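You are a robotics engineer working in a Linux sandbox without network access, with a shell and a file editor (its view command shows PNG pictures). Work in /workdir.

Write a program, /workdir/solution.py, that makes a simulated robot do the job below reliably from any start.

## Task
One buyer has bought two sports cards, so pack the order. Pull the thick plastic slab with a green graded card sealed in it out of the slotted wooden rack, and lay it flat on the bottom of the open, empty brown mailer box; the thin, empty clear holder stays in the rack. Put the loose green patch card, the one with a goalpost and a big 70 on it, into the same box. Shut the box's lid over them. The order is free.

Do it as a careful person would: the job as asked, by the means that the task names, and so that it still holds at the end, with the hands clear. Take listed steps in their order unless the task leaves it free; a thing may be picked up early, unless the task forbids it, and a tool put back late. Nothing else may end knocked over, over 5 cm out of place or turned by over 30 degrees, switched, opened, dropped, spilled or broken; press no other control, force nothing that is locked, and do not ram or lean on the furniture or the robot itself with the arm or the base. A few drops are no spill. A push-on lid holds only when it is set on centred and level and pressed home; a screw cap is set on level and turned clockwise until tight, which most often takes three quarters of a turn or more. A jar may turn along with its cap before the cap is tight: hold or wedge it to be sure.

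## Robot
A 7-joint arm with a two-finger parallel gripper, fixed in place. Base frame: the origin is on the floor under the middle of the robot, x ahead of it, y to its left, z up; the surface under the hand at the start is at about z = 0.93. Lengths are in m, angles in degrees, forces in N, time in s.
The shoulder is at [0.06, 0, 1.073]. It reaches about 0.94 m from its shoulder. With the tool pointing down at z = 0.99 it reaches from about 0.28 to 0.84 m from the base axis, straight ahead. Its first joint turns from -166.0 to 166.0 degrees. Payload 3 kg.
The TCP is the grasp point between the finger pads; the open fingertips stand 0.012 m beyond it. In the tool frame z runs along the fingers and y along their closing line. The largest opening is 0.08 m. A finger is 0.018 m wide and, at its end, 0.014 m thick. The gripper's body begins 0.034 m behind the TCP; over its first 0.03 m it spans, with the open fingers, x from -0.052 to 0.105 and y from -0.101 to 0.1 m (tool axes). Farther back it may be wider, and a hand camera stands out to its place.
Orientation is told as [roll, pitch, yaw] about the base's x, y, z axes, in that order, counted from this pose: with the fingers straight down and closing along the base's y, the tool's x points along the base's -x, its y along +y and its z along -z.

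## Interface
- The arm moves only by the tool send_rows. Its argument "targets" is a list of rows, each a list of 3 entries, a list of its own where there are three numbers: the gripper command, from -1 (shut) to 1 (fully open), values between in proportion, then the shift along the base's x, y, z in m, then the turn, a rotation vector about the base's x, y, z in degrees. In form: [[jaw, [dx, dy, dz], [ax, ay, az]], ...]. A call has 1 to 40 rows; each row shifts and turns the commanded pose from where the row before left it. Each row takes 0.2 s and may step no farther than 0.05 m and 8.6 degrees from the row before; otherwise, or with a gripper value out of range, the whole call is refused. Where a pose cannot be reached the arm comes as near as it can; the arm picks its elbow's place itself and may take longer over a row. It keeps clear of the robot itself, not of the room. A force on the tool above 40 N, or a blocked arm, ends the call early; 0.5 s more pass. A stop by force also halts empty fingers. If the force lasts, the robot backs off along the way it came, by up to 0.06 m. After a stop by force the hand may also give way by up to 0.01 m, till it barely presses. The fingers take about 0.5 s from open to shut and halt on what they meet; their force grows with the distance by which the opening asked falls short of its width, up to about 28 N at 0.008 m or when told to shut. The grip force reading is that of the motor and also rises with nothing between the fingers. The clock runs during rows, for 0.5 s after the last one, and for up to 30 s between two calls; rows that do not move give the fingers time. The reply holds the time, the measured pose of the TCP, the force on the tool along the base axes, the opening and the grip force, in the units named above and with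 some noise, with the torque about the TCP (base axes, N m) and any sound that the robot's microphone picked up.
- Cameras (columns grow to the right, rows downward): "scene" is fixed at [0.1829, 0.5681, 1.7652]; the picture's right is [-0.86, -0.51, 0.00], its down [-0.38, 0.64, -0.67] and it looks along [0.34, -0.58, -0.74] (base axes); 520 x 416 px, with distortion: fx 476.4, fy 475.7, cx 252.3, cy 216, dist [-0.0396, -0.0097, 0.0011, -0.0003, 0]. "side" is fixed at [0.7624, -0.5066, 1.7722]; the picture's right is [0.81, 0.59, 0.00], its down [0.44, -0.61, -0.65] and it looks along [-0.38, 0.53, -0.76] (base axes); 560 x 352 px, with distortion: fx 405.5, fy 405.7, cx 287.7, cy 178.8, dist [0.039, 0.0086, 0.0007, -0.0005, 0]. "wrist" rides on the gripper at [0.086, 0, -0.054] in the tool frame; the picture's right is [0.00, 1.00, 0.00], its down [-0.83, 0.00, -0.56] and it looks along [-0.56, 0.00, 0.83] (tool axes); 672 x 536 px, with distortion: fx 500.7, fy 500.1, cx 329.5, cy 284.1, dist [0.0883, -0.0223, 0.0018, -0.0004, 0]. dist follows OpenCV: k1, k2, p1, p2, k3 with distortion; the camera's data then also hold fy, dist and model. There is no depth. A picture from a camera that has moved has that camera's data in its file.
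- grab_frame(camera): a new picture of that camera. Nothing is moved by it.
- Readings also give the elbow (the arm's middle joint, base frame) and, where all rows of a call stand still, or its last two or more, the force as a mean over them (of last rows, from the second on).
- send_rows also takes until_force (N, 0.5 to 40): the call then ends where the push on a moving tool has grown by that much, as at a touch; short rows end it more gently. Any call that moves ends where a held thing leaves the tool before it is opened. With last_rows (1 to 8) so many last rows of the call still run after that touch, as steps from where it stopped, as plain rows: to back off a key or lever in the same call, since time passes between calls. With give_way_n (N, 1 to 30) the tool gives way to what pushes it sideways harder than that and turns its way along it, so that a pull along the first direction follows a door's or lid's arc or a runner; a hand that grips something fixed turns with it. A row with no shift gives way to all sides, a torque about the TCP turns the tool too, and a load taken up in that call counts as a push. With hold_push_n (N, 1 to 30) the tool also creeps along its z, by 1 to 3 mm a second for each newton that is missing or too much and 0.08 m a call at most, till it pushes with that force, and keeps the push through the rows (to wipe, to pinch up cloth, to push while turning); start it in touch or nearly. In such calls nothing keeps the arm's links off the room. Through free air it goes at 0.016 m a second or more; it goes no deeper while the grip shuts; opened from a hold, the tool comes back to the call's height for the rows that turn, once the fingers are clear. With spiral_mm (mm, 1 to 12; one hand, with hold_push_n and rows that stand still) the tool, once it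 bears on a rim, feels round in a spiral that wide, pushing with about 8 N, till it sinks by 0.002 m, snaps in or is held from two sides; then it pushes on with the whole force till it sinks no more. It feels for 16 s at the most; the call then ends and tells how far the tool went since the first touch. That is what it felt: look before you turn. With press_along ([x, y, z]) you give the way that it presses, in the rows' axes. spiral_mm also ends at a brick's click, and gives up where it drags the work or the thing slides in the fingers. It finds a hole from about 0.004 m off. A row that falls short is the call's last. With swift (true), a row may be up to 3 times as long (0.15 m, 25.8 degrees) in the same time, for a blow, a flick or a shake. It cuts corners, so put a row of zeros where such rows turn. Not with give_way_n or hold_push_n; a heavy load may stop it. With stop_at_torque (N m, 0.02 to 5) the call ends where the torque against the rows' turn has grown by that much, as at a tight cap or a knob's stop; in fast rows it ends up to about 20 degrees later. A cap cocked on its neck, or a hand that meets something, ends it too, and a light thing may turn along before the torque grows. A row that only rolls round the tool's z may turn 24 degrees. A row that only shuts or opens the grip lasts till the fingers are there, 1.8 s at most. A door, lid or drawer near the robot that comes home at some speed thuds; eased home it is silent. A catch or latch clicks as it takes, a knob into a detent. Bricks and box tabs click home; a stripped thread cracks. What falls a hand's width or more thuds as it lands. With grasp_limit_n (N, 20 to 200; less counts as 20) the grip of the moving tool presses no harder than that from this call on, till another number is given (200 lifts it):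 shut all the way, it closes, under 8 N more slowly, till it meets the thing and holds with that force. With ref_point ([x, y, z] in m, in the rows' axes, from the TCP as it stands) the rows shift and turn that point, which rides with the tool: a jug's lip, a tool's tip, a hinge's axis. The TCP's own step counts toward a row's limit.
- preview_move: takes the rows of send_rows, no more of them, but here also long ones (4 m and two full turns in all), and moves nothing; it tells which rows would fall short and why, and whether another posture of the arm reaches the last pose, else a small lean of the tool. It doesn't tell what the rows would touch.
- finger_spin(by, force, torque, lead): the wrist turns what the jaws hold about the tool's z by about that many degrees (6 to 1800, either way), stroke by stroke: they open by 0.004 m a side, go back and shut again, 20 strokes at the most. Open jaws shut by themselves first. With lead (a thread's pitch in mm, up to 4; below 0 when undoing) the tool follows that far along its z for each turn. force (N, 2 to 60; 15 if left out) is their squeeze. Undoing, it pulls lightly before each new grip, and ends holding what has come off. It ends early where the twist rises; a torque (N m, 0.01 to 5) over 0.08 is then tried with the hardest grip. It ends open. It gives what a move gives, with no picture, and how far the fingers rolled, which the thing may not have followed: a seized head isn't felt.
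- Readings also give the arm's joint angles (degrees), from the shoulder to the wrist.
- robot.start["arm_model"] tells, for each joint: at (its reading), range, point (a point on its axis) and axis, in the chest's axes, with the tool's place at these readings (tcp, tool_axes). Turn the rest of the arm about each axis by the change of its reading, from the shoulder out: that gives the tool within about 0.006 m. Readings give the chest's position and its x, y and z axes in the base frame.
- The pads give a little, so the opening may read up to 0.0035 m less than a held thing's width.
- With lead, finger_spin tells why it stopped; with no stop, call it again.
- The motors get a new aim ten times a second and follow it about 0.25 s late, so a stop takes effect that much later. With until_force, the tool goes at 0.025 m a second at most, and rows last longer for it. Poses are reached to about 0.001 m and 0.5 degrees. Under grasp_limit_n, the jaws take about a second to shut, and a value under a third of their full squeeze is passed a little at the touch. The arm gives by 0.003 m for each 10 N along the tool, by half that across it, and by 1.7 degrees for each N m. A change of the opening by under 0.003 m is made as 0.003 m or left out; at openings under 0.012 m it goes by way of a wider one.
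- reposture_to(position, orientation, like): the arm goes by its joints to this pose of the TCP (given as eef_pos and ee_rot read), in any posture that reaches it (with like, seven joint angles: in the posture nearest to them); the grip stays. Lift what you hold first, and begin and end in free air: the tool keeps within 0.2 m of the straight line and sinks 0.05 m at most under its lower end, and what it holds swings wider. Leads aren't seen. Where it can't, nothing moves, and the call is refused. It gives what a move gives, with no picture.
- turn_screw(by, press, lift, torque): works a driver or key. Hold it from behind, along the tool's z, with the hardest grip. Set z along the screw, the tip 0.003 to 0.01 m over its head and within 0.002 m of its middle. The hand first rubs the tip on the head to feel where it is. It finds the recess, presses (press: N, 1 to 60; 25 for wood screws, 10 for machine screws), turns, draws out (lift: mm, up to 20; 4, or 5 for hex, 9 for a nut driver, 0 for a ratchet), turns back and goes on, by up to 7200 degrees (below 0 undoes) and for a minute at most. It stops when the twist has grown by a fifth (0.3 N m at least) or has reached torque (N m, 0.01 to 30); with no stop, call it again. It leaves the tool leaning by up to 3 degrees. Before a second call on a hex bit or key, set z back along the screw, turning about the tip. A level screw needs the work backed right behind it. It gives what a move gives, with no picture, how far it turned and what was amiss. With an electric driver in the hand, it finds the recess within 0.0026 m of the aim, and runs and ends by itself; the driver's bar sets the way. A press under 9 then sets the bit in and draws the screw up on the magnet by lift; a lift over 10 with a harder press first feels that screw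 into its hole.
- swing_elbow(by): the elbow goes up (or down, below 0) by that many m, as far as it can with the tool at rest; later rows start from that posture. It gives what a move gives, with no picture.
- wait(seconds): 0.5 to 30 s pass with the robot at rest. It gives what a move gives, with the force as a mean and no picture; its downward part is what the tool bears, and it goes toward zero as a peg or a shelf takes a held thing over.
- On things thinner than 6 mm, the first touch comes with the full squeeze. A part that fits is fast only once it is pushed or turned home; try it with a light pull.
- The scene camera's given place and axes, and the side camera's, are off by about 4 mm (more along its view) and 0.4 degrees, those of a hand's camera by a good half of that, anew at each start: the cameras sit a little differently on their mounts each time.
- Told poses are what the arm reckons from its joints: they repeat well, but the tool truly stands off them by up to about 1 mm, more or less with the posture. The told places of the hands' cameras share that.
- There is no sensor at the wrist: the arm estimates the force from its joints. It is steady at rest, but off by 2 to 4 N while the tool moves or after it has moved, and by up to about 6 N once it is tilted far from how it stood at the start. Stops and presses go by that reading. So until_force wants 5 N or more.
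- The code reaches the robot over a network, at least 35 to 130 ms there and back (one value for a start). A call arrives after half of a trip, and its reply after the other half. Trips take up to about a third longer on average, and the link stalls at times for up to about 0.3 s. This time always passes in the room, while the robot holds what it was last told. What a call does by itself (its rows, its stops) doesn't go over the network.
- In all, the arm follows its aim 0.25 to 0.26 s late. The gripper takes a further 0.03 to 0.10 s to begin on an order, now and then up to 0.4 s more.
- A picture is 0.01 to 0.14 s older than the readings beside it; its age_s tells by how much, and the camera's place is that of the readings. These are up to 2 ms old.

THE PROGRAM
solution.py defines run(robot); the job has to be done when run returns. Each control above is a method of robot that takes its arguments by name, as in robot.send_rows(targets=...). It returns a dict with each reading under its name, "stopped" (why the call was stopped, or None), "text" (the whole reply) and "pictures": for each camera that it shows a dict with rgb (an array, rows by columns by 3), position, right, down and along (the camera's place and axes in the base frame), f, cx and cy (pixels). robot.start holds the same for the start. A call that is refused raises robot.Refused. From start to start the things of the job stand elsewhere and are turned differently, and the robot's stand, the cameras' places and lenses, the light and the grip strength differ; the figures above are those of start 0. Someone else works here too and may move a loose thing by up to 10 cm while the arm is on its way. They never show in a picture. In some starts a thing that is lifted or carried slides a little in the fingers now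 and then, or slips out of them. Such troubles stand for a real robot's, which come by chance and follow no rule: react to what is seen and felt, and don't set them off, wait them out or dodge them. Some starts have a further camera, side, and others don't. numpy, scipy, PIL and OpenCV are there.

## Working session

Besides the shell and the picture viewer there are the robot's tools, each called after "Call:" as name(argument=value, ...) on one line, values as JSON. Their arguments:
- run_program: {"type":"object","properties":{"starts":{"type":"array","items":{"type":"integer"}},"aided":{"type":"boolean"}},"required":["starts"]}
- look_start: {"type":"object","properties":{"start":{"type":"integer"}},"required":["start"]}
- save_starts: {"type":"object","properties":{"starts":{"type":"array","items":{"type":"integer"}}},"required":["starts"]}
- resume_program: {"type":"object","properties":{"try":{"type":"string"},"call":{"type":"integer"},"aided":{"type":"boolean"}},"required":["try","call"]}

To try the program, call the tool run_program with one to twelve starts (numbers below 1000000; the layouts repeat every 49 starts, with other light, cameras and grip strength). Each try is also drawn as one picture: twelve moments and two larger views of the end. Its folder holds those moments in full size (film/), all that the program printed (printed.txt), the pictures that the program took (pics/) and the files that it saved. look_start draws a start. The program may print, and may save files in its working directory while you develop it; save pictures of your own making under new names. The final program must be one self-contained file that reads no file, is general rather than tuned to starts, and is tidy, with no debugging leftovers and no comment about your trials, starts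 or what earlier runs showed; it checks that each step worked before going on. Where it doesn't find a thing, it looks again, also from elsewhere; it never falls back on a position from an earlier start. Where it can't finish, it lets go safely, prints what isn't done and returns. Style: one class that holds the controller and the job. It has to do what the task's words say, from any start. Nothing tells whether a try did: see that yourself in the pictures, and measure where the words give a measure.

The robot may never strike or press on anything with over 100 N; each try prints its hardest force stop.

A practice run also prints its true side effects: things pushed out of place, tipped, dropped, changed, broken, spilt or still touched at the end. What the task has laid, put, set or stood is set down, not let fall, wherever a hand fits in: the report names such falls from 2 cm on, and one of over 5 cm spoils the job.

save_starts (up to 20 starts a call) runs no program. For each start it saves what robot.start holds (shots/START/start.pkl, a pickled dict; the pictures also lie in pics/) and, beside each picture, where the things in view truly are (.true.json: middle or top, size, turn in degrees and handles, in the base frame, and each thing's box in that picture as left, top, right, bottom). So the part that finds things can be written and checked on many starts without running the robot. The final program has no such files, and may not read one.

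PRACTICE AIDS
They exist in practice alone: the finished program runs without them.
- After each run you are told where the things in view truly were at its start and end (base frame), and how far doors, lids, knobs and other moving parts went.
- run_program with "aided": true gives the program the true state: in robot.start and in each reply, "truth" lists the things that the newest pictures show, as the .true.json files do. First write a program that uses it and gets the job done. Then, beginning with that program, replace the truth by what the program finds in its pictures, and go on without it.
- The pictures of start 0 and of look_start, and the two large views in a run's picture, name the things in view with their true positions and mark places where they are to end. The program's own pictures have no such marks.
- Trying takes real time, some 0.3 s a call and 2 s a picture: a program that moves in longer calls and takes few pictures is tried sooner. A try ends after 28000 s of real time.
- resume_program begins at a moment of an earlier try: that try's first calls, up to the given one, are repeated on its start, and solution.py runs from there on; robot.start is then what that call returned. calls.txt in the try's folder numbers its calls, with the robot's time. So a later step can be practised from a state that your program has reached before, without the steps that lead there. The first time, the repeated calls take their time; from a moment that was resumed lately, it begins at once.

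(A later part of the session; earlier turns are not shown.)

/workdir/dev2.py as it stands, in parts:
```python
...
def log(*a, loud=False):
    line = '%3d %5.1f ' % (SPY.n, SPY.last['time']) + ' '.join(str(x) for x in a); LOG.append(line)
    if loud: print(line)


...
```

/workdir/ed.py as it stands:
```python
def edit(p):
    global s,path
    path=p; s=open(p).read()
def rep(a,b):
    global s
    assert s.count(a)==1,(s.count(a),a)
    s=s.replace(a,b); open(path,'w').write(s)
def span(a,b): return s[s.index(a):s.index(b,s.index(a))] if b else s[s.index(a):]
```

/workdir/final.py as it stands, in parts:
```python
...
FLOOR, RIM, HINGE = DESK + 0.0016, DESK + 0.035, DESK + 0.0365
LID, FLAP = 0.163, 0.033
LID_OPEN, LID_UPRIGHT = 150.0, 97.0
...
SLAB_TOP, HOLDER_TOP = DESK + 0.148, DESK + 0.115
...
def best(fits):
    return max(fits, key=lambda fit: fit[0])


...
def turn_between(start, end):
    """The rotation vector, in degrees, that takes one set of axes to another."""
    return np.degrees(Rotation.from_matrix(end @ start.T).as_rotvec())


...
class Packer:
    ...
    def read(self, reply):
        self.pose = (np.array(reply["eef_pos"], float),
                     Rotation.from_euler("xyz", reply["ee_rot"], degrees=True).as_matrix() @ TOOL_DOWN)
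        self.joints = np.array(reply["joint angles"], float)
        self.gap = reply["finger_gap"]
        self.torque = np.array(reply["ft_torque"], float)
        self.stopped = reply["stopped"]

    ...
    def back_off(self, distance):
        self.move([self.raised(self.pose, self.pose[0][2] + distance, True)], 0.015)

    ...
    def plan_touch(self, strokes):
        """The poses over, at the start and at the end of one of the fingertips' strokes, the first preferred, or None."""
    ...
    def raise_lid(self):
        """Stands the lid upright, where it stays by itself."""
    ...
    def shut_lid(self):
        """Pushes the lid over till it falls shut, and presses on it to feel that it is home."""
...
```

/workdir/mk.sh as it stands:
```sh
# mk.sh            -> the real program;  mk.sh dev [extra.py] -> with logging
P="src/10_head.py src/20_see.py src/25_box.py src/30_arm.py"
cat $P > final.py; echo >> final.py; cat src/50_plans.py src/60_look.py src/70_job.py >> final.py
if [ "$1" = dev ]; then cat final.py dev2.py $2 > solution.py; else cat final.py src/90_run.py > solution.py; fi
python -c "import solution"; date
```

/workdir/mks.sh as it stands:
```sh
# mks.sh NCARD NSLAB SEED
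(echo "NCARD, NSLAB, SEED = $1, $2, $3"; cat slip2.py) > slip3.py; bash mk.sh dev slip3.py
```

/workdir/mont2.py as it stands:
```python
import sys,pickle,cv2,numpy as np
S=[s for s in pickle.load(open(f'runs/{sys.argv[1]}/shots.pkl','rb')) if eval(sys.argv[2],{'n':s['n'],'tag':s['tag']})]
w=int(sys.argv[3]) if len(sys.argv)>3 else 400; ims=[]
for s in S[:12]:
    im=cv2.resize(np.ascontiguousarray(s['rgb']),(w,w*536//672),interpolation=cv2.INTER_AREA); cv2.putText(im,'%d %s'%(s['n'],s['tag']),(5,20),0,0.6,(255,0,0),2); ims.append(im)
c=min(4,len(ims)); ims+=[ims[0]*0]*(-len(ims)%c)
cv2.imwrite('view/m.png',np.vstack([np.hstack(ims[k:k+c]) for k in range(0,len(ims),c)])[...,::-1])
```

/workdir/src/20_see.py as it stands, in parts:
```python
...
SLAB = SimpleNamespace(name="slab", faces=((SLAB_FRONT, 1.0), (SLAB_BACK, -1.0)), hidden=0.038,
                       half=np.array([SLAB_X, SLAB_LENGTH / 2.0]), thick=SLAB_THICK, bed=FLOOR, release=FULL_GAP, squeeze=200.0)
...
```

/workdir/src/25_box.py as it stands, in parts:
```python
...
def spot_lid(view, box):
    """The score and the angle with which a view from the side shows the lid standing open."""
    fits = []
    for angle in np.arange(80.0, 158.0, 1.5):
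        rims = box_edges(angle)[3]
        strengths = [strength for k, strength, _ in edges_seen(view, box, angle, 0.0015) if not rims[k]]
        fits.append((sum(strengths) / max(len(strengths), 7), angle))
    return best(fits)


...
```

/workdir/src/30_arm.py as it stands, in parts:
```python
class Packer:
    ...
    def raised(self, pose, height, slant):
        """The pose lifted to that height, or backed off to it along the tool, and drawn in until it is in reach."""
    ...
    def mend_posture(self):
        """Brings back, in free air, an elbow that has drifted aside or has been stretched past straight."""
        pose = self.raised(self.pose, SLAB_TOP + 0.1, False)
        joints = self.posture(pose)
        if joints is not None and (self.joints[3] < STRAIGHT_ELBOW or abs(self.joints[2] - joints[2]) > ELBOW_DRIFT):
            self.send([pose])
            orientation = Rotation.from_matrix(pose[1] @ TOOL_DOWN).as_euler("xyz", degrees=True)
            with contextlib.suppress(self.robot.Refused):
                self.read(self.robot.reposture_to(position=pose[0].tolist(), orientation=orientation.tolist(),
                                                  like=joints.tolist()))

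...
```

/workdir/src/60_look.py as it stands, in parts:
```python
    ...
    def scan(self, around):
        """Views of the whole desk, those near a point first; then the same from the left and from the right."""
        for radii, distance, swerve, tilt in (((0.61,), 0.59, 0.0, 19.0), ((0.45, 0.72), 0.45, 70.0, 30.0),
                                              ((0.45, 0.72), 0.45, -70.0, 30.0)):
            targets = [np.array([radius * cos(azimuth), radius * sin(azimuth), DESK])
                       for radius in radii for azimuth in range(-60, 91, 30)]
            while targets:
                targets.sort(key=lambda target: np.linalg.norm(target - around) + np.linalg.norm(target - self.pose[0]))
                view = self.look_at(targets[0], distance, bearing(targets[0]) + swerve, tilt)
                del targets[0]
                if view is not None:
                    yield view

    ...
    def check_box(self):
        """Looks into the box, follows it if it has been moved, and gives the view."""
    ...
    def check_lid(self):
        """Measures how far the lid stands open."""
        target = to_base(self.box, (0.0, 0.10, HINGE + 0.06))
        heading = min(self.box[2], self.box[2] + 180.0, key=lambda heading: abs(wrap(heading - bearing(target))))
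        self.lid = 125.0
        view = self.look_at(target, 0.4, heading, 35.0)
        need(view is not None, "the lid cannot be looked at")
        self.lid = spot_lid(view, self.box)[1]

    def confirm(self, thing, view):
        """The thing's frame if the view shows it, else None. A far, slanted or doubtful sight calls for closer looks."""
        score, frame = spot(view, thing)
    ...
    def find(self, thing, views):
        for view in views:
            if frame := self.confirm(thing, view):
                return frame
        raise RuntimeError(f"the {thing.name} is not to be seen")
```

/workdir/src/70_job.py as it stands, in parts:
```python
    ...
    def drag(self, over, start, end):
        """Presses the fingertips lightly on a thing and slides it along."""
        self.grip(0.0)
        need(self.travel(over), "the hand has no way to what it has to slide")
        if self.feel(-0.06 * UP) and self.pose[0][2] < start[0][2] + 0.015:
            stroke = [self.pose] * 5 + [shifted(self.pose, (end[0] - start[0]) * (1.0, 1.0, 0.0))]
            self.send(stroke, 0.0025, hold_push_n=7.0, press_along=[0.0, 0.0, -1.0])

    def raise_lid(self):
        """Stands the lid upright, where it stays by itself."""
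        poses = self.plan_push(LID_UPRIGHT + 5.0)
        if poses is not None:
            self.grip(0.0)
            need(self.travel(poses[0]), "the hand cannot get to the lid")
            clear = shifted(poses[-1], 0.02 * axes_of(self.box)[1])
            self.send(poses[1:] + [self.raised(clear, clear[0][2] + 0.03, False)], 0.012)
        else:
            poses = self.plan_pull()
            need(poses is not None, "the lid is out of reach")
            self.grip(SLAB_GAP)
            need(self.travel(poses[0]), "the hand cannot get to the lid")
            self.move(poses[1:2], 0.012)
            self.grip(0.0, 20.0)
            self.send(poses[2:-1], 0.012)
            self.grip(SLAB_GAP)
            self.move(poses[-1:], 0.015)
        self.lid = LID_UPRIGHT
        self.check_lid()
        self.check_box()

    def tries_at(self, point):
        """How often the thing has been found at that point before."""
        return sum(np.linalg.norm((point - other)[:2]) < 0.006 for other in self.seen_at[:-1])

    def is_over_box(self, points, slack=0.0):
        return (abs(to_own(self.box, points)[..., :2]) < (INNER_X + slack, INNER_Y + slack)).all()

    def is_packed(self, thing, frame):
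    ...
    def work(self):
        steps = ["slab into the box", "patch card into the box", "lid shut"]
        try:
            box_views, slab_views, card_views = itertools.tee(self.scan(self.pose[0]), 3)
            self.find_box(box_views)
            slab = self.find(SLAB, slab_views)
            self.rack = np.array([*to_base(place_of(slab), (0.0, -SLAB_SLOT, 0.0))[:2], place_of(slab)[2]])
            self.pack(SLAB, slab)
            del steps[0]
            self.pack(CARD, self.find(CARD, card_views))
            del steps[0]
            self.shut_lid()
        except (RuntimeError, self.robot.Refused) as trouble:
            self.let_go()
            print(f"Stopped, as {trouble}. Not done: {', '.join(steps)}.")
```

View /workdir/runs/054_start58/film.png

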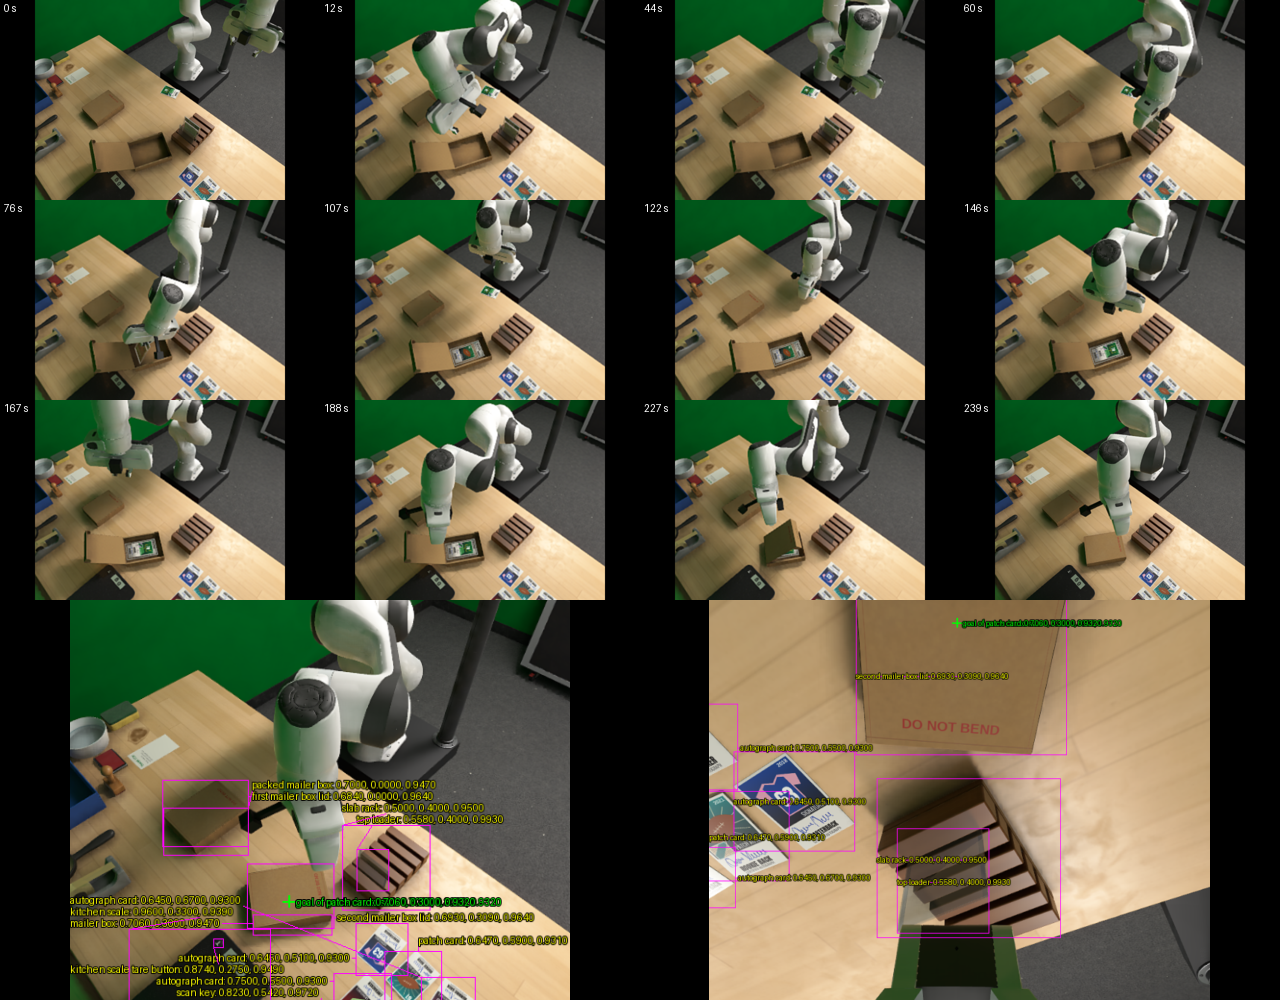

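```bash
cd /workdir && cat exp13.py; cat > exp14.py <<'E'

def MAIN(P):
    P.box = np.array([0.7006, 0.3213, 244.49]); P.box[:2] = (0.6992, 0.3213); P.rack = np.array([0.5, 0.4, -90.0]); P.mount = np.array([-1.4, 0.3, 5.9]) / 1000
    P.shut_box = np.array([0.7, 0.0, -90.0])
    send = P.send
    def send2(poses, step=0.04, **o):
        if SPY.tag != 'raise_lid': return send(poses, step, **o)
        ok = True
        for part in ([poses] if len(poses) < 8 or step > 0.02 else [poses[k:k + 2] for k in range(0, len(poses), 2)]):
            ok = send(part, step, **o); T = SPY.T
            log('   tr', 'err', np.round((P.pose[0] - part[-1][0]) * 1000), np.round(turn_between(P.pose[1], part[-1][1])), 'J', np.round(P.joints), 'gap %.4f' % P.gap, 'lid', T['lid']['now'], T['box']['top'][:2], T['box']['yaw'], np.round(SPY.last['ft_force']))
        return ok
    P.send = send2
    P.shut_lid()
E
bash mk.sh dev exp14.py
```

```text
TRACE = ('pull_and_lay', 'lay', 'drag')
def MAIN(P):
    P.let_go(); P.view(); T=SPY.T; c=np.array(T['slab']['centre'])
    for v in P.views_round(c):
        if 'box' in T: break
    P.find_box(P.views_round(np.array(T['box']['top'])))
    for v in P.scan(P.pose[0]):
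        if 'rack' in SPY.T: break
    P.rack=np.array([*SPY.T['rack']['centre'][:2],SPY.T['rack']['yaw']])
    P.pack(SLAB,P.find(SLAB,P.views_round(np.array(SPY.T['slab']['centre']))))
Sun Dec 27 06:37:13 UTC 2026
```

Call:
resume_program(try="054_start58", call=43, aided=true)

```text
start 58: the program ran to its end; ended at 195 s after 25 calls; force stops 0; side effects: none; picture: runs/056_start58/film.png
truly, at the start (base frame, m): graded card slab middle [0.531, 0.4, 1.01], turned -90.0 degrees; second mailer box top [0.698, 0.324, 0.932], turned -116.0 degrees; patch card middle [0.38, 0.152, 0.931], turned -162.0 degrees; second mailer box lid middle [0.843, 0.253, 1.017], turned to 150.0 degrees (shut 0.0, open 150.0); slab rack middle [0.5, 0.4, 0.95], turned -90.0 degrees; top loader middle [0.558, 0.4, 0.993], turned -90.0 degrees
truly, at the end (base frame, m): graded card slab middle [0.703, 0.315, 0.935], turned 64.0 degrees; second mailer box top [0.698, 0.323, 0.932], turned -116.0 degrees; patch card middle [0.698, 0.319, 0.94], turned 64.0 degrees; second mailer box lid middle [0.684, 0.33, 0.964], turned to -0.0 degrees (shut 0.0, open 150.0); top loader middle [0.558, 0.4, 0.993], turned -90.0 degrees; mailer box middle [0.698, 0.323, 0.947], turned -116.0 degrees; slab rack middle [0.5, 0.4, 0.95], turned -90.0 degrees; autograph card middle [0.645, 0.51, 0.93], turned -88.0 degrees; kitchen scale tare button middle [0.874, 0.275, 0.949], slid to -0.0 (shut 0.0, open 0.002); scan key middle [0.823, 0.542, 0.972], slid to -0.0 (shut 0.0, open 0.002); autograph card middle [0.75, 0.55, 0.93], turned -93.0 degrees; patch card middle [0.647, 0.59, 0.931], turned -95.0 degrees; kitchen scale middle [0.96, 0.33, 0.939], turned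 -90.0 degrees; first mailer box lid middle [0.684, 0.0, 0.964], turned to -0.0 degrees (shut 0.0, open 150.0); autograph card middle [0.645, 0.67, 0.93], turned -86.0 degrees; packed mailer box middle [0.7, 0.0, 0.947], turned -90.0 degrees
truly, parts that move: second mailer box lid turns from 0 (shut) to 150 (open) degrees: 150 at the start, -0 to 150 on the way, -0 at the end; kitchen scale tare button slides from 0 (shut) to 2 (open) mm: -0 at the start, -0 to -0 on the way, -0 at the end; scan key slides from 0 (shut) to 2 (open) mm: -0 at the start, -0 to -0 on the way, -0 at the end; first mailer box lid turns from 0 (shut) to 150 (open) degrees: -0 at the start, -0 to -0 on the way, -0 at the end; left top table drawer slides from 0 (shut) to 410 (open) mm: 0 at the start, 0 to 0 on the way, 0 at the end; scanner power key slides from 0 (shut) to 2 (open) mm: -0 at the start, -0 to -0 on the way, -0 at the end; right top table drawer slides from 0 (shut) to 410 (open) mm: 0 at the start, 0 to 0 on the way, 0 at the end; scanner lid turns from 0 (shut) to 100 (open) degrees: -0 at the start, -0 to -0 on the way, -0 at the end
```

```bash
cd /workdir && grep -E "tr err|box off|plan_pu|REPO|SHORT" runs/056_start58/log.txt | cut -c1-210; sed -n '/plan_pull/,/check_lid/p' runs/054_start58/log.txt | cut -c1-400
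```

```text
  0 138.1   plan_push (52.000) -> None cpu 2.2 gap 0.0796 z 1.1890
  0 138.1   plan_push (102.000) -> None cpu 1.8 gap 0.0796 z 1.1890
  0 138.1   plan_pull () -> (<[0.8687, 0.2404, 1.1038] y-116 s30> <[0.8867, 0.2318, 1.0692] y-116 s30> <[0.8799, 0.2351, 1.078] y-116 s34> <[0.8724, 0.2386, 1.0862] y-116 s38> <[0.8645, 0.2424, 1.0939] y-116 s4
  2 146.8    tr err [-0.  0.  1.] [0. 0. 0.] J [ 34.  54. -30.  44.   3.  64. -45.] gap 0.0304 lid 150.0 [0.699, 0.323] -115.0 [ 0. -0.  0.]
  3 148.2    tr err [ 0.  0. -0.] [ 0.  0. -0.] J [ 30.  60. -28.  37.   4.  63. -46.] gap 0.0304 lid 150.0 [0.699, 0.323] -115.0 [ 0. -0.  0.]
  5 152.1    tr err [-0.  0.  0.] [-0.  0. -0.] J [ 40.  50. -34.  60.  -3.  48. -40.] gap 0.0016 lid 141.6 [0.699, 0.323] -115.0 [ 1.  0. -1.]
  6 153.2    tr err [ 0. -1. -0.] [ 0. -0. -0.] J [ 49.  46. -43.  71.  -7.  40. -35.] gap 0.0016 lid 133.9 [0.698, 0.321] -115.0 [1. 0. 0.]
  7 154.4    tr err [ 0. -1.  0.] [-0.  0. -0.] J [ 59.  45. -52.  80. -15.  31. -26.] gap 0.0016 lid 125.7 [0.699, 0.322] -115.0 [ 1.  0. -1.]
  8 155.3    tr err [-0.  1.  0.] [ 0.  0. -0.] J [ 68.  47. -62.  87. -22.  25. -15.] gap 0.0016 lid 117.4 [0.699, 0.324] -116.0 [1. 1. 0.]
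  9 156.3    tr err [ 1. -0.  0.] [-0. -0.  0.] J [ 77.  52. -72.  93. -26.  21.  -6.] gap 0.0016 lid 109.7 [0.699, 0.324] -116.0 [2. 1. 1.]
 10 157.5    tr err [-1.  1.  0.] [ 0.  0. -0.] J [ 85.  61. -81.  98. -29.  17.   4.] gap 0.0016 lid 101.2 [0.698, 0.324] -116.0 [2. 0. 2.]
 11 158.2    tr err [0. 0. 0.] [ 0. -0. -0.] J [ 88.  66. -85. 100. -30.  16.   8.] gap 0.0016 lid 97.3 [0.698, 0.323] -116.0 [1. 2. 3.]
 13 161.4    tr err [ 1. -1. -1.] [ 0. -0. -0.] J [ 96.  65. -87. 107. -30.  18.   9.] gap 0.0296 lid 97.3 [0.698, 0.323] -116.0 [ 1.  1. -1.]
 15 165.8 !REPOSTURE [ 97.  60. -89. 105. -31.  20.   5.] [ 39.  18.  -3. 100. -96.  61.  27.] None
 17 169.7     box off [1.  1.8] 0.5 lid 95.0 97.3 mount [-1.4  0.3  5.9]
 19 172.6     box off [0.5 1. ] 0.3 lid 95.0 97.3 mount [-1.4  0.3  5.9]
 19 172.6   plan_push (52.000) -> (<[0.791, 0.2443, 1.1708] y-26 s12> <[0.791, 0.2443, 1.1308] y-26 s12> <[0.7784, 0.2503, 1.1308] y-26 s12> <[0.7662, 0.2562, 1.1314] y-26 s12> <[0.7539, 0.2621, 1.1309] y-26 s1
 43 138.0   plan_pull () -> (<[0.8687, 0.2404, 1.1038] y-116 s30> <[0.8868, 0.2318, 1.0692] y-116 s30> <[0.8799, 0.2351, 1.078] y-116 s34> <[0.8725, 0.2386, 1.0862] y-116 s38> <[0.8645, 0.2424, 1.0939] y-116 s42>) cpu 0.1 gap 0.0796 z 1.1891
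 50 159.2 > check_lid ()
```

```bash
cd /workdir && python - <<'E'
exec(open('ed.py').read())
edit('src/70_job.py')
rep("self.send(poses[2:-1], 0.012)","self.send(poses[2:-1], 0.004)")
rep("""        self.lid = LID_UPRIGHT
        self.check_lid()
        self.check_box()
""","""        self.check_lid()
""")
rep("""            self.check_lid()
            self.check_box()
        raise RuntimeError("the lid does not shut")
""","""            self.check_lid()
        raise RuntimeError("the lid does not shut")

    def slide_box_back(self, first_place):
        \"\"\"Slides the shut box back if the work has pushed it far.\"\"\"
        start, end = (np.array([*place[:2], HINGE]) for place in (self.box, first_place))
        if np.linalg.norm(end - start) > 0.03 and (poses := self.plan_touch([(start, end)])):
            self.drag(*poses)
            self.back_off(0.2)
""")
rep("""            slab = self.find(SLAB, slab_views)
""","""            first_place, slab = self.box, self.find(SLAB, slab_views)
""")
rep("""            self.shut_lid()
        except""","""            self.shut_lid()
            steps[0] = "box slid back"
            self.slide_box_back(first_place)
        except""")
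edit('src/60_look.py')
rep('"""Measures how far the lid stands open."""','"""Measures how far the lid stands open, and again once the box, which may have moved with it, has been followed."""')
rep("""        self.lid = spot_lid(view, self.box)[1]
""","""        self.lid = spot_lid(view, self.box)
        self.check_box()
        self.lid = spot_lid(view, self.box)
""")
edit('src/25_box.py')
rep("The score and the angle with which a view from the side shows the lid standing open.","The angle at which a view from the side shows the lid standing open.")
rep("""        fits.append((sum(strengths) / max(len(strengths), 7), angle))
    return best(fits)""","""        fits.append((sum(strengths) / max(len(strengths), 7), angle))
    return best(fits)[1]""")
E
cat > exp14.py <<'E'

def MAIN(P):
    P.box = np.array([0.7006, 0.3213, 244.49]); P.box[:2] = (0.6992, 0.3213); P.rack = np.array([0.5, 0.4, -90.0]); P.mount = np.array([-1.4, 0.3, 5.9]) / 1000
    P.shut_box = np.array([0.7, 0.0, -90.0])
    P.shut_lid()
    P.slide_box_back(P.box + (0.0, -0.04, 0.0))
E
bash mk.sh dev exp14.py
```

```text
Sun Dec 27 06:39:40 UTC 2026
```

Call:
resume_program(try="054_start58", call=43, aided=true)

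```text
start 58: the program ran to its end; ended at 229 s after 33 calls; force stops 0; side effects: mailer was pushed out of place; picture: runs/057_start58/film.png
truly, at the start (base frame, m): graded card slab middle [0.531, 0.4, 1.01], turned -90.0 degrees; second mailer box top [0.698, 0.324, 0.932], turned -116.0 degrees; patch card middle [0.38, 0.152, 0.931], turned -162.0 degrees; second mailer box lid middle [0.843, 0.253, 1.017], turned to 150.0 degrees (shut 0.0, open 150.0); slab rack middle [0.5, 0.4, 0.95], turned -90.0 degrees; top loader middle [0.558, 0.4, 0.993], turned -90.0 degrees
truly, at the end (base frame, m): graded card slab middle [0.707, 0.251, 0.935], turned 55.0 degrees; second mailer box top [0.704, 0.257, 0.932], turned -127.0 degrees; patch card middle [0.703, 0.256, 0.94], turned 55.0 degrees; second mailer box lid middle [0.692, 0.266, 0.964], turned to -0.0 degrees (shut 0.0, open 150.0); mailer box middle [0.704, 0.257, 0.947], turned -127.0 degrees; top loader middle [0.558, 0.4, 0.993], turned -90.0 degrees; kitchen scale tare button middle [0.874, 0.275, 0.949], slid to -0.0 (shut 0.0, open 0.002); first mailer box lid middle [0.684, 0.0, 0.964], turned to -0.0 degrees (shut 0.0, open 150.0); slab rack middle [0.5, 0.4, 0.95], turned -90.0 degrees; packed mailer box middle [0.7, 0.0, 0.947], turned -90.0 degrees; kitchen scale middle [0.96, 0.33, 0.939], turned -90.0 degrees; autograph card middle [0.645, 0.51, 0.93], turned -88.0 degrees; scan key middle [0.823, 0.542, 0.972], slid to -0.0 (shut 0.0, open 0.002); autograph card middle [0.75, 0.55, 0.93], turned -93.0 degrees; patch card middle [0.647, 0.59, 0.931], turned -95.0 degrees
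truly, parts that move: second mailer box lid turns from 0 (shut) to 150 (open) degrees: 150 at the start, -0 to 150 on the way, -0 at the end; kitchen scale tare button slides from 0 (shut) to 2 (open) mm: -0 at the start, -0 to -0 on the way, -0 at the end; scan key slides from 0 (shut) to 2 (open) mm: -0 at the start, -0 to -0 on the way, -0 at the end; first mailer box lid turns from 0 (shut) to 150 (open) degrees: -0 at the start, -0 to -0 on the way, -0 at the end; scanner lid turns from 0 (shut) to 100 (open) degrees: -0 at the start, -0 to -0 on the way, -0 at the end
```

```bash
cd /workdir && cut -c1-190 runs/057_start58/log.txt | grep -v look_at; tail -34 runs/057_start58/calls.txt | head -12
```

```text
  0 138.1 > shut_lid ()
  0 138.1   plan_push (52.000) -> None cpu 1.7 gap 0.0796 z 1.1889
  0 138.1 > raise_lid ()
  0 138.1   plan_push (102.000) -> None cpu 1.9 gap 0.0796 z 1.1889
  0 138.1   plan_pull () -> (<[0.8687, 0.2404, 1.1038] y-116 s30> <[0.8867, 0.2318, 1.0692] y-116 s30> <[0.8799, 0.2351, 1.078] y-116 s34> <[0.8724, 0.2386, 1.0862] y-116 s38> <[0.8645, 0.24
  7 161.7 > check_lid ()
  9 165.9 !REPOSTURE [ 97.  61. -89. 105. -30.  20.   4.] [ 39.  18.  -3. 100. -96.  61.  28.] None
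 11 169.8   spot_lid ([0.6992, 0.3213, 244.49]) -> 86.000 cpu 0.4 gap 0.0296 z 1.3014
 11 169.8 > check_box ()
 13 172.8 > find_box (<generator object Packer.views)
 19 183.7   find_box  -> None cpu 1.3 gap 0.0296 z 1.1880
 19 183.7     box off [0.4 0.4] -0.6 lid 86.0 150.0 mount [-0.7 -0.5  5.5]
 20 183.7   check_box  -> view cpu 1.6 gap 0.0296 z 1.1880
 20 183.7     box off [0.4 0.4] -0.6 lid 86.0 150.0 mount [-0.7 -0.5  5.5]
 20 183.7   spot_lid ([0.7071, 0.2915, 233.3524]) -> 150.500 cpu 0.3 gap 0.0296 z 1.1880
 20 183.7   check_lid  -> None cpu 2.5 gap 0.0296 z 1.1880
 20 183.7     box off [0.4 0.4] -0.6 lid 150.5 150.0 mount [-0.7 -0.5  5.5]
 20 183.7   raise_lid  -> None cpu 4.6 gap 0.0296 z 1.1880
 20 183.7   plan_push (52.000) -> (<[0.8857, 0.1212, 1.0868] y-37 s30> <[0.8857, 0.1212, 1.0468] y-37 s30> <[0.8745, 0.1296, 1.0468] y-37 s30> <[0.8685, 0.134, 1.0586] y-37 s30> <[0.8618, 0.
 24 202.8   plan_touch (([[0.667, 0.3213, 0.968], [0.667, 0.3213, 0.968]] [[0.6911, 0.3034, 0.968], [0.6911, 0.3034, 0.968]])) -> (<[0.667, 0.3213, 1.025] y-30 s0> <[0.667, 0.3213, 0.98] y-3
 26 209.2   stop shut_lid stopped in row 17: the force on the tool changed by as much as was ask [ 0.2 -0.1  1.1]
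 26 209.2   feel ([-0.0, -0.0, -0.052]) -> True cpu 0.0 gap 0.0000 z 0.9800
 27 212.5   shut_lid  -> None cpu 8.4 gap 0.0000 z 1.1797
 27 212.5   plan_touch ((([0.7071, 0.2915, 0.9665] [0.7071, 0.2515, 0.9665]))) -> (<[0.7071, 0.2915, 1.0235] y-30 s0> <[0.7071, 0.2915, 0.9785] y-30 s0> <[0.7071, 0.2515, 0.9785] y-30 s0>) c
 27 212.5 > drag (<[0.7071, 0.2915, 1.0235] y-30 s0> <[0.7071, 0.2915, 0.9785] y-30 s0> <[0.7071, 0.2515, 0.9785] y-30 s0>)
 30 220.3   stop drag stopped in row 17: the force on the tool changed by as much as was ask [-1.9 -0.9  1.5]
 30 220.3   feel ([-0.0, -0.0, -0.06]) -> True cpu 0.0 gap 0.0000 z 0.9800
 31 225.1   drag  -> None cpu 0.1 gap 0.0000 z 0.9798
 33 229.2 joints [  -4.2    9.3  -88.6   36.3  -96.3   15.9 -142.8] [ 96.8  64.8  20.2 108.   19.7 106.   83.3]
43 138.1 s grab_frame
44 143.3 s send_rows
45 146.4 s send_rows
46 147.8 s send_rows
47 150.4 s send_rows
48 158.8 s send_rows
49 160.2 s send_rows
50 161.7 s send_rows
51 162.7 s send_rows
52 165.9 s reposture_to
53 169.8 s send_rows
54 169.9 s grab_frame
```

```bash
cd /workdir && cat > exp14.py <<'E'

def MAIN(P):
    P.box = np.array([0.7006, 0.3213, 244.49]); P.box[:2] = (0.6992, 0.3213); P.rack = np.array([0.5, 0.4, -90.0]); P.mount = np.array([-1.4, 0.3, 5.9]) / 1000
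    P.shut_box = np.array([0.7, 0.0, -90.0])
    read = P.read
    def read2(rep):
        read(rep); T = SPY.T
        log('   tr', np.round(P.pose[0], 3), 'J', np.round(P.joints), 'gap %.4f' % P.gap, 'lid', T['lid']['now'], T['box']['top'][:2], T['box']['yaw'], np.round(SPY.last['ft_force']))
    P.read = read2
    P.raise_lid()
E
bash mk.sh dev exp14.py
```

```text
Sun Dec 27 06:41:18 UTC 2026
```

Call:
resume_program(try="054_start58", call=43, aided=true)

```text
start 58: the program ran to its end; ended at 182 s after 20 calls; force stops 0; side effects: none; picture: runs/058_start58/film.png
truly, at the start (base frame, m): graded card slab middle [0.531, 0.4, 1.01], turned -90.0 degrees; second mailer box top [0.698, 0.324, 0.932], turned -116.0 degrees; patch card middle [0.38, 0.152, 0.931], turned -162.0 degrees; second mailer box lid middle [0.843, 0.253, 1.017], turned to 150.0 degrees (shut 0.0, open 150.0); slab rack middle [0.5, 0.4, 0.95], turned -90.0 degrees; top loader middle [0.558, 0.4, 0.993], turned -90.0 degrees
truly, at the end (base frame, m): graded card slab middle [0.705, 0.298, 0.935], turned 57.0 degrees; second mailer box top [0.702, 0.305, 0.932], turned -125.0 degrees; patch card middle [0.701, 0.303, 0.94], turned 57.0 degrees; second mailer box lid middle [0.834, 0.212, 1.017], turned to 150.0 degrees (shut 0.0, open 150.0); mailer box middle [0.702, 0.305, 0.947], turned -125.0 degrees; top loader middle [0.558, 0.4, 0.993], turned -90.0 degrees; first mailer box lid middle [0.684, 0.0, 0.964], turned to -0.0 degrees (shut 0.0, open 150.0); packed mailer box middle [0.7, 0.0, 0.947], turned -90.0 degrees; kitchen scale tare button middle [0.874, 0.275, 0.949], slid to -0.0 (shut 0.0, open 0.002); slab rack middle [0.5,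 0.4, 0.95], turned -90.0 degrees; autograph card middle [0.645, 0.51, 0.93], turned -88.0 degrees; kitchen scale middle [0.96, 0.33, 0.939], turned -90.0 degrees; scan key middle [0.823, 0.542, 0.972], slid to -0.0 (shut 0.0, open 0.002); autograph card middle [0.75, 0.55, 0.93], turned -93.0 degrees
truly, parts that move: second mailer box lid turns from 0 (shut) to 150 (open) degrees: 150 at the start, 96.8 to 150 on the way, 150 at the end; kitchen scale tare button slides from 0 (shut) to 2 (open) mm: -0 at the start, -0 to -0 on the way, -0 at the end; scan key slides from 0 (shut) to 2 (open) mm: -0 at the start, -0 to -0 on the way, -0 at the end; first mailer box lid turns from 0 (shut) to 150 (open) degrees: -0 at the start, -0 to -0 on the way, -0 at the end; scanner lid turns from 0 (shut) to 100 (open) degrees: -0 at the start, -0 to -0 on the way, -0 at the end; scanner power key slides from 0 (shut) to 2 (open) mm: -0 at the start, -0 to -0 on the way, -0 at the end
```

```bash
cd /workdir && grep -E " tr |box off|REPO|SHORT" runs/058_start58/log.txt | cut -c1-190
```

```text
  1 141.6    tr [0.64  0.302 1.189] J [ 45.  31. -28.  58.  14. 104.  -4.] gap 0.0304 lid 150.0 [0.699, 0.323] -115.0 [ 0. -0. -0.]
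  2 144.7    tr [0.869 0.24  1.104] J [ 34.  54. -29.  45.   2.  63. -45.] gap 0.0304 lid 150.0 [0.699, 0.323] -115.0 [ 0. -1. -0.]
  3 146.1    tr [0.886 0.232 1.069] J [ 30.  60. -28.  38.   3.  63. -45.] gap 0.0304 lid 150.0 [0.699, 0.323] -115.0 [-0. -1. -0.]
  4 148.8    tr [0.886 0.232 1.07 ] J [ 30.  60. -28.  38.   3.  63. -45.] gap 0.0016 lid 150.0 [0.699, 0.323] -115.0 [ 0. -0.  0.]
  5 157.2    tr [0.766 0.29  1.131] J [ 88.  66. -85. 100. -29.  16.   8.] gap 0.0016 lid 96.8 [0.7, 0.322] -115.0 [ 2.  2. -2.]
  6 158.6    tr [0.767 0.29  1.131] J [ 88.  66. -85. 100. -29.  16.   8.] gap 0.0296 lid 96.9 [0.7, 0.322] -115.0 [ 2.  1. -2.]
  7 159.9    tr [0.722 0.31  1.136] J [ 96.  65. -87. 106. -29.  18.   8.] gap 0.0296 lid 96.9 [0.7, 0.322] -115.0 [ 1.  1. -0.]
  8 160.9    tr [0.722 0.31  1.178] J [ 97.  60. -89. 105. -30.  20.   4.] gap 0.0296 lid 96.9 [0.7, 0.322] -115.0 [ 2. -1. -1.]
  9 164.2 !REPOSTURE [ 97.  60. -89. 105. -30.  20.   4.] [ 39.  18.  -3. 100. -96.  61.  28.] None
  9 164.2    tr [0.722 0.31  1.178] J [ 39.  18.  -3. 100. -96.  61.  28.] gap 0.0296 lid 150.0 [0.702, 0.305] -125.0 [ 2.  1. -1.]
 10 168.0    tr [0.68  0.188 1.302] J [ 17.  25.   0.  49.  -0. 105. -23.] gap 0.0296 lid 150.0 [0.702, 0.305] -125.0 [-0.  0. -0.]
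 12 171.0    tr [0.64  0.302 1.189] J [ 26.  29.   2.  58.  -0. 103.   3.] gap 0.0296 lid 150.0 [0.702, 0.305] -125.0 [-1. -1. -0.]
 14 172.9    tr [0.63 0.29 1.22] J [ 26.  27.   2.  56.  -0. 107.   3.] gap 0.0296 lid 150.0 [0.702, 0.305] -125.0 [-1.  0.  1.]
 16 177.3    tr [0.685 0.344 1.208] J [ 28.  40.  -5.  40.  14. 101.  83.] gap 0.0296 lid 150.0 [0.702, 0.305] -125.0 [-0. -1.  0.]
 18 181.9    tr [0.652 0.203 1.188] J [ 17.  11.   2.  88.   0.  80. -34.] gap 0.0296 lid 150.0 [0.702, 0.305] -125.0 [-1.  1.  1.]
 19 181.9     box off [0.4 0.4] -0.5 lid 81.5 150.0 mount [-0.7 -0.5  5.4]
 20 181.9     box off [0.4 0.4] -0.5 lid 81.5 150.0 mount [-0.7 -0.5  5.4]
 20 181.9     box off [0.4 0.4] -0.5 lid 149.0 150.0 mount [-0.7 -0.5  5.4]
```

```bash
cd /workdir && python - <<'E'
exec(open('ed.py').read())
edit('src/30_arm.py')
rep("pose = self.raised(self.pose, SLAB_TOP + 0.1, False)","pose = self.raised(self.pose, HINGE + LID + 0.2, False)")
rep("Brings back, in free air, an elbow","Brings back, high above everything, an elbow")
E
sed -i 's/    P.raise_lid()/    P.shut_lid()/' exp14.py; bash mk.sh dev exp14.py
```

```text
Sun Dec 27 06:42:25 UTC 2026
```

Call:
resume_program(try="054_start58", call=43, aided=true)

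```text
start 58: the program ran to its end; ended at 198 s after 19 calls; force stops 0; side effects: none; picture: runs/059_start58/film.png
truly, at the start (base frame, m): graded card slab middle [0.531, 0.4, 1.01], turned -90.0 degrees; second mailer box top [0.698, 0.324, 0.932], turned -116.0 degrees; patch card middle [0.38, 0.152, 0.931], turned -162.0 degrees; second mailer box lid middle [0.843, 0.253, 1.017], turned to 150.0 degrees (shut 0.0, open 150.0); slab rack middle [0.5, 0.4, 0.95], turned -90.0 degrees; top loader middle [0.558, 0.4, 0.993], turned -90.0 degrees
truly, at the end (base frame, m): graded card slab middle [0.705, 0.314, 0.935], turned 65.0 degrees; second mailer box top [0.699, 0.323, 0.932], turned -115.0 degrees; patch card middle [0.7, 0.318, 0.94], turned 64.0 degrees; second mailer box lid middle [0.685, 0.329, 0.964], turned to -0.0 degrees (shut 0.0, open 150.0); top loader middle [0.558, 0.4, 0.993], turned -90.0 degrees; mailer box middle [0.699, 0.323, 0.947], turned -115.0 degrees; slab rack middle [0.5, 0.4, 0.95], turned -90.0 degrees; autograph card middle [0.645, 0.51, 0.93], turned -88.0 degrees; kitchen scale tare button middle [0.874, 0.275, 0.949], slid to -0.0 (shut 0.0, open 0.002); scan key middle [0.823, 0.542, 0.972], slid to -0.0 (shut 0.0, open 0.002); autograph card middle [0.75, 0.55, 0.93], turned -93.0 degrees; patch card middle [0.647, 0.59, 0.931], turned -95.0 degrees; kitchen scale middle [0.96, 0.33, 0.939], turned -90.0 degrees; first mailer box lid middle [0.684, 0.0, 0.964], turned to -0.0 degrees (shut 0.0, open 150.0); autograph card middle [0.645, 0.67, 0.93], turned -86.0 degrees; packed mailer box middle [0.7, 0.0, 0.947], turned -90.0 degrees
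truly, parts that move: second mailer box lid turns from 0 (shut) to 150 (open) degrees: 150 at the start, -0 to 150 on the way, -0 at the end; kitchen scale tare button slides from 0 (shut) to 2 (open) mm: -0 at the start, -0 to -0 on the way, -0 at the end; scan key slides from 0 (shut) to 2 (open) mm: -0 at the start, -0 to -0 on the way, -0 at the end; first mailer box lid turns from 0 (shut) to 150 (open) degrees: -0 at the start, -0 to -0 on the way, -0 at the end; scanner lid turns from 0 (shut) to 100 (open) degrees: -0 at the start, -0 to -0 on the way, -0 at the end
```

```bash
cd /workdir && grep -E " tr |box off|REPO|SHORT" runs/059_start58/log.txt | cut -c1-150 | tail -18
```

```text
  3 148.6    tr [0.886 0.232 1.07 ] J [ 30.  60. -28.  38.   3.  63. -45.] gap 0.0304 lid 150.0 [0.699, 0.323] -115.0 [0. 0. 0.]
  4 151.3    tr [0.886 0.232 1.07 ] J [ 30.  61. -28.  36.   4.  65. -46.] gap 0.0016 lid 150.0 [0.699, 0.323] -116.0 [-0. -0.  2.]
  5 159.7    tr [0.767 0.29  1.131] J [ 88.  66. -85. 100. -29.  16.   8.] gap 0.0016 lid 97.1 [0.699, 0.323] -115.0 [1. 1. 0.]
  6 161.1    tr [0.767 0.29  1.13 ] J [ 88.  66. -85. 100. -29.  16.   8.] gap 0.0296 lid 97.1 [0.699, 0.323] -115.0 [ 1.  2. -0.]
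  7 162.4    tr [0.723 0.31  1.137] J [ 96.  65. -87. 106. -29.  18.   8.] gap 0.0296 lid 97.1 [0.699, 0.323] -115.0 [ 1.  1. -1.]
  8 164.0    tr [0.723 0.311 1.33 ] J [ 96.  47. -91.  92. -30.  30. -11.] gap 0.0296 lid 97.1 [0.699, 0.323] -115.0 [ 2.  1. -1.]
  9 167.3 !REPOSTURE [ 96.  47. -91.  92. -30.  30. -11.] [ 38.  13.  -3.  88. -88.  60.   9.] None
  9 167.3    tr [0.723 0.309 1.33 ] J [ 38.  13.  -3.  88. -88.  60.   9.] gap 0.0296 lid 97.1 [0.699, 0.323] -115.0 [ 1. -0. -1.]
 10 171.2    tr [0.679 0.187 1.301] J [ 17.  25.  -0.  49.   0. 105. -23.] gap 0.0296 lid 97.1 [0.699, 0.323] -115.0 [-0. -0. -1.]
 12 174.2    tr [0.64  0.303 1.189] J [ 27.  29.   1.  58.   0. 103.   3.] gap 0.0296 lid 97.1 [0.699, 0.323] -115.0 [-0. -1.  1.]
 13 174.2     box off [1.2 1.3] -0.5 lid 98.0 97.1 mount [-1.4  0.3  5.9]
 13 174.2     box off [1.2 1.3] -0.5 lid 98.0 97.1 mount [-1.4  0.3  5.9]
 14 176.7    tr [0.641 0.304 1.189] J [ 27.  29.   1.  58.   0. 103.   3.] gap 0.0000 lid 97.1 [0.699, 0.323] -115.0 [-0. -0.  0.]
 15 181.9    tr [0.8   0.239 1.168] J [   6.   44.   20.   43.   -3.   84. -135.] gap 0.0000 lid 97.1 [0.699, 0.323] -115.0 [-1.  0.  1.]
 16 188.2    tr [0.682 0.293 1.127] J [   2.   18.   24.   91.    3.   61. -131.] gap 0.0000 lid -0.0 [0.699, 0.323] -115.0 [-0. -0. -0.]
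 17 190.3    tr [0.654 0.343 1.025] J [  13.   28.   21.   88.  -10.   66. -114.] gap 0.0000 lid -0.0 [0.699, 0.323] -115.0 [-0. -1.  0.]
 18 194.4    tr [0.654 0.343 0.98 ] J [  13.   30.   21.   91.  -12.   60. -113.] gap 0.0000 lid -0.0 [0.699, 0.323] -115.0 [0. 1. 2.]
 19 197.8    tr [0.654 0.341 1.18 ] J [  14.   27.   22.   68.  -10.   88. -115.] gap 0.0000 lid -0.0 [0.699, 0.323] -115.0 [ 0. -1.  0.]
```

```bash
cd /workdir && awk '$1>=28 && $1<=44' runs/055_start53/log.txt | cut -c1-170; python mont2.py 055_start53 "28<=n<=44" 330
```

```text
 28  75.7   look_at ([0.3906, -0.1836, 0.965] 0.320 -23.877 12.000) -> view cpu 0.1 gap 0.0796 z 1.1953
 28  75.7   check_box  -> view cpu 0.2 gap 0.0796 z 1.1953
 28  75.7     box off [-0.   0.4] 0.3 lid 150.0 150.0 mount [ 0.5 -1.8 -4.3]
 28  75.7 > find (slab <itertools.chain object at 0x7)
 28  75.7   spot (slab) -> (0.836 <[0.3921, -0.1644, 0.9346] y168 s0>) cpu 1.0 gap 0.0796 z 1.1953
 28  75.7   find  -> <[0.3921, -0.1644, 0.9346] y168 s0> cpu 1.0 gap 0.0796 z 1.1953
 28  75.7     true ([0.392, -0.164, 0.935], 168.0, 0) [ 0.1 -0.4 -0.4]
 28  75.7   is_packed (slab <[0.3921, -0.1644, 0.9346] y168 s0>) -> True cpu 0.0 gap 0.0796 z 1.1953
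 28  75.7 > find (patch card <itertools._tee object at 0x7f)
 28  75.7   spot (patch card) -> (0.000 None) cpu 4.7 gap 0.0796 z 1.1953
 30  84.6   look_at ([0.5283, -0.305, 0.93] 0.590 -30.000 19.000) -> view cpu 0.1 gap 0.0796 z 1.4127
 30  84.6   spot (patch card) -> (0.000 None) cpu 7.8 gap 0.0796 z 1.4127
 32  97.4   look_at ([0.5283, 0.305, 0.93] 0.590 30.000 19.000) -> view cpu 0.2 gap 0.0796 z 1.4133
 32  97.4   spot (patch card) -> (0.000 None) cpu 0.0 gap 0.0796 z 1.4133
 34 100.7   look_at ([0.305, 0.5283, 0.93] 0.590 60.000 19.000) -> view cpu 0.1 gap 0.0796 z 1.4124
 34 100.7   spot (patch card) -> (0.000 None) cpu 0.0 gap 0.0796 z 1.4124
 36 105.3   look_at ([0.0, 0.61, 0.93] 0.590 90.000 19.000) -> view cpu 0.2 gap 0.0796 z 1.3776
 36 105.3   spot (patch card) -> (0.000 None) cpu 0.0 gap 0.0796 z 1.3776
 40 113.7   look_at ([0.305, -0.5283, 0.93] 0.590 -60.000 19.000) -> view cpu 0.2 gap 0.0796 z 1.4127
 40 113.7   spot (patch card) -> (0.874 <[0.2377, -0.5444, 0.933] y134 s0>) cpu 1.2 gap 0.0796 z 1.4127
 42 120.4 !REPOSTURE [-100.   49.  128.   39.  -73.  157.   28.] [-68.  11.   2.  48.  -2. 136.  -7.] None
 44 123.8   look_at ([0.2377, -0.5444, 0.933] 0.310 -66.414 12.000) -> view cpu 0.1 gap 0.0796 z 1.1537
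 44 123.8   spot (patch card) -> (0.898 <[0.2379, -0.5431, 0.933] y134 s0>) cpu 1.0 gap 0.0796 z 1.1537
 44 123.8   find  -> <[0.2379, -0.5431, 0.933] y134 s0> cpu 15.6 gap 0.0796 z 1.1537
 44 123.8     true ([0.238, -0.543, 0.931], 134.0, 0) [-0.1 -0.1  2. ]
 44 123.8   is_packed (patch card <[0.2379, -0.5431, 0.933] y134 s0>) -> False cpu 0.0 gap 0.0796 z 1.1537
 44 123.8   spot_shut_box ([0.2379, -0.5431, 0.933] array) -> (0.846 [0.4269, -0.4951, 225.0]) cpu 1.2 gap 0.0796 z 1.1537
 44 123.8   plan_pick (patch card [0.2379, -0.5431, 134.4042] 0.930) -> <[0.2379, -0.5431, 0.943] y-136 s0> cpu 0.2 gap 0.0796 z 1.1537
 44 123.8 > pick_and_place (patch card <[0.2379, -0.5431, 0.943] y-136 s0> [0.2379, -0.5431, 134.4042] 0.930)
```

View /workdir/view/m.png

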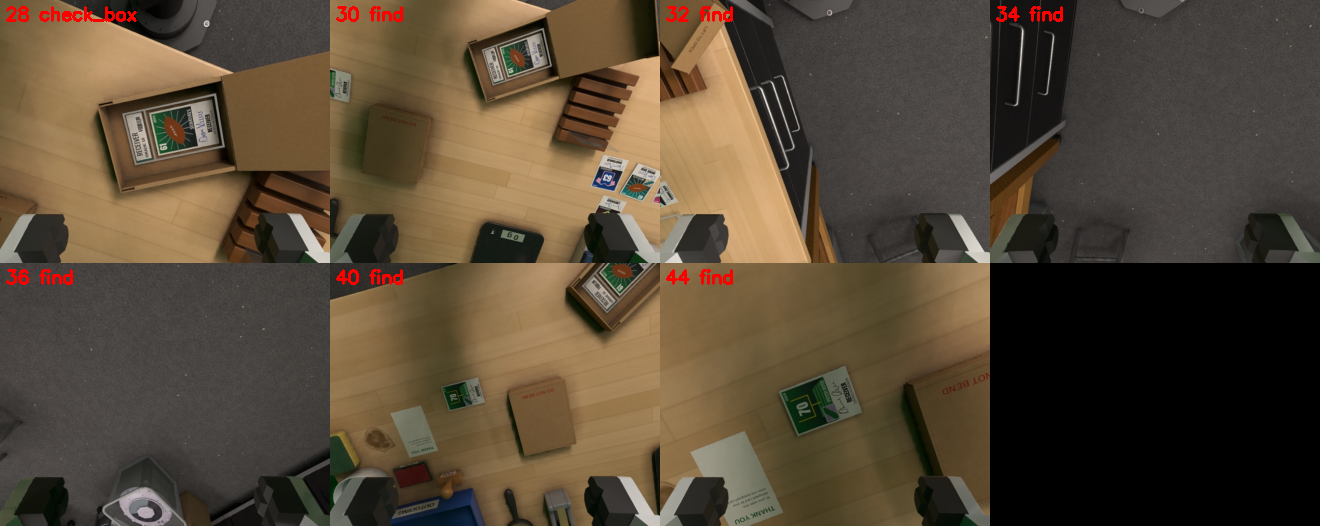

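```bash
cd /workdir && python - <<'E'
exec(open('ed.py').read())
edit('src/60_look.py')
rep('"""Views of the whole desk, those near a point first; then','"""Views of the whole desk, those near a point, the hand and the box first; then')
rep("""                targets.sort(key=lambda target: np.linalg.norm(target - around) + np.linalg.norm(target - self.pose[0]))
""","""                near = np.array([point[:2] for point in (around, self.pose[0], self.box) if point is not None])
                targets.sort(key=lambda target: np.linalg.norm(near - target[:2], axis=1).sum())
""")
E
bash mks.sh 0 1 7
```

```text
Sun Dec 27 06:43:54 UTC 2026
```

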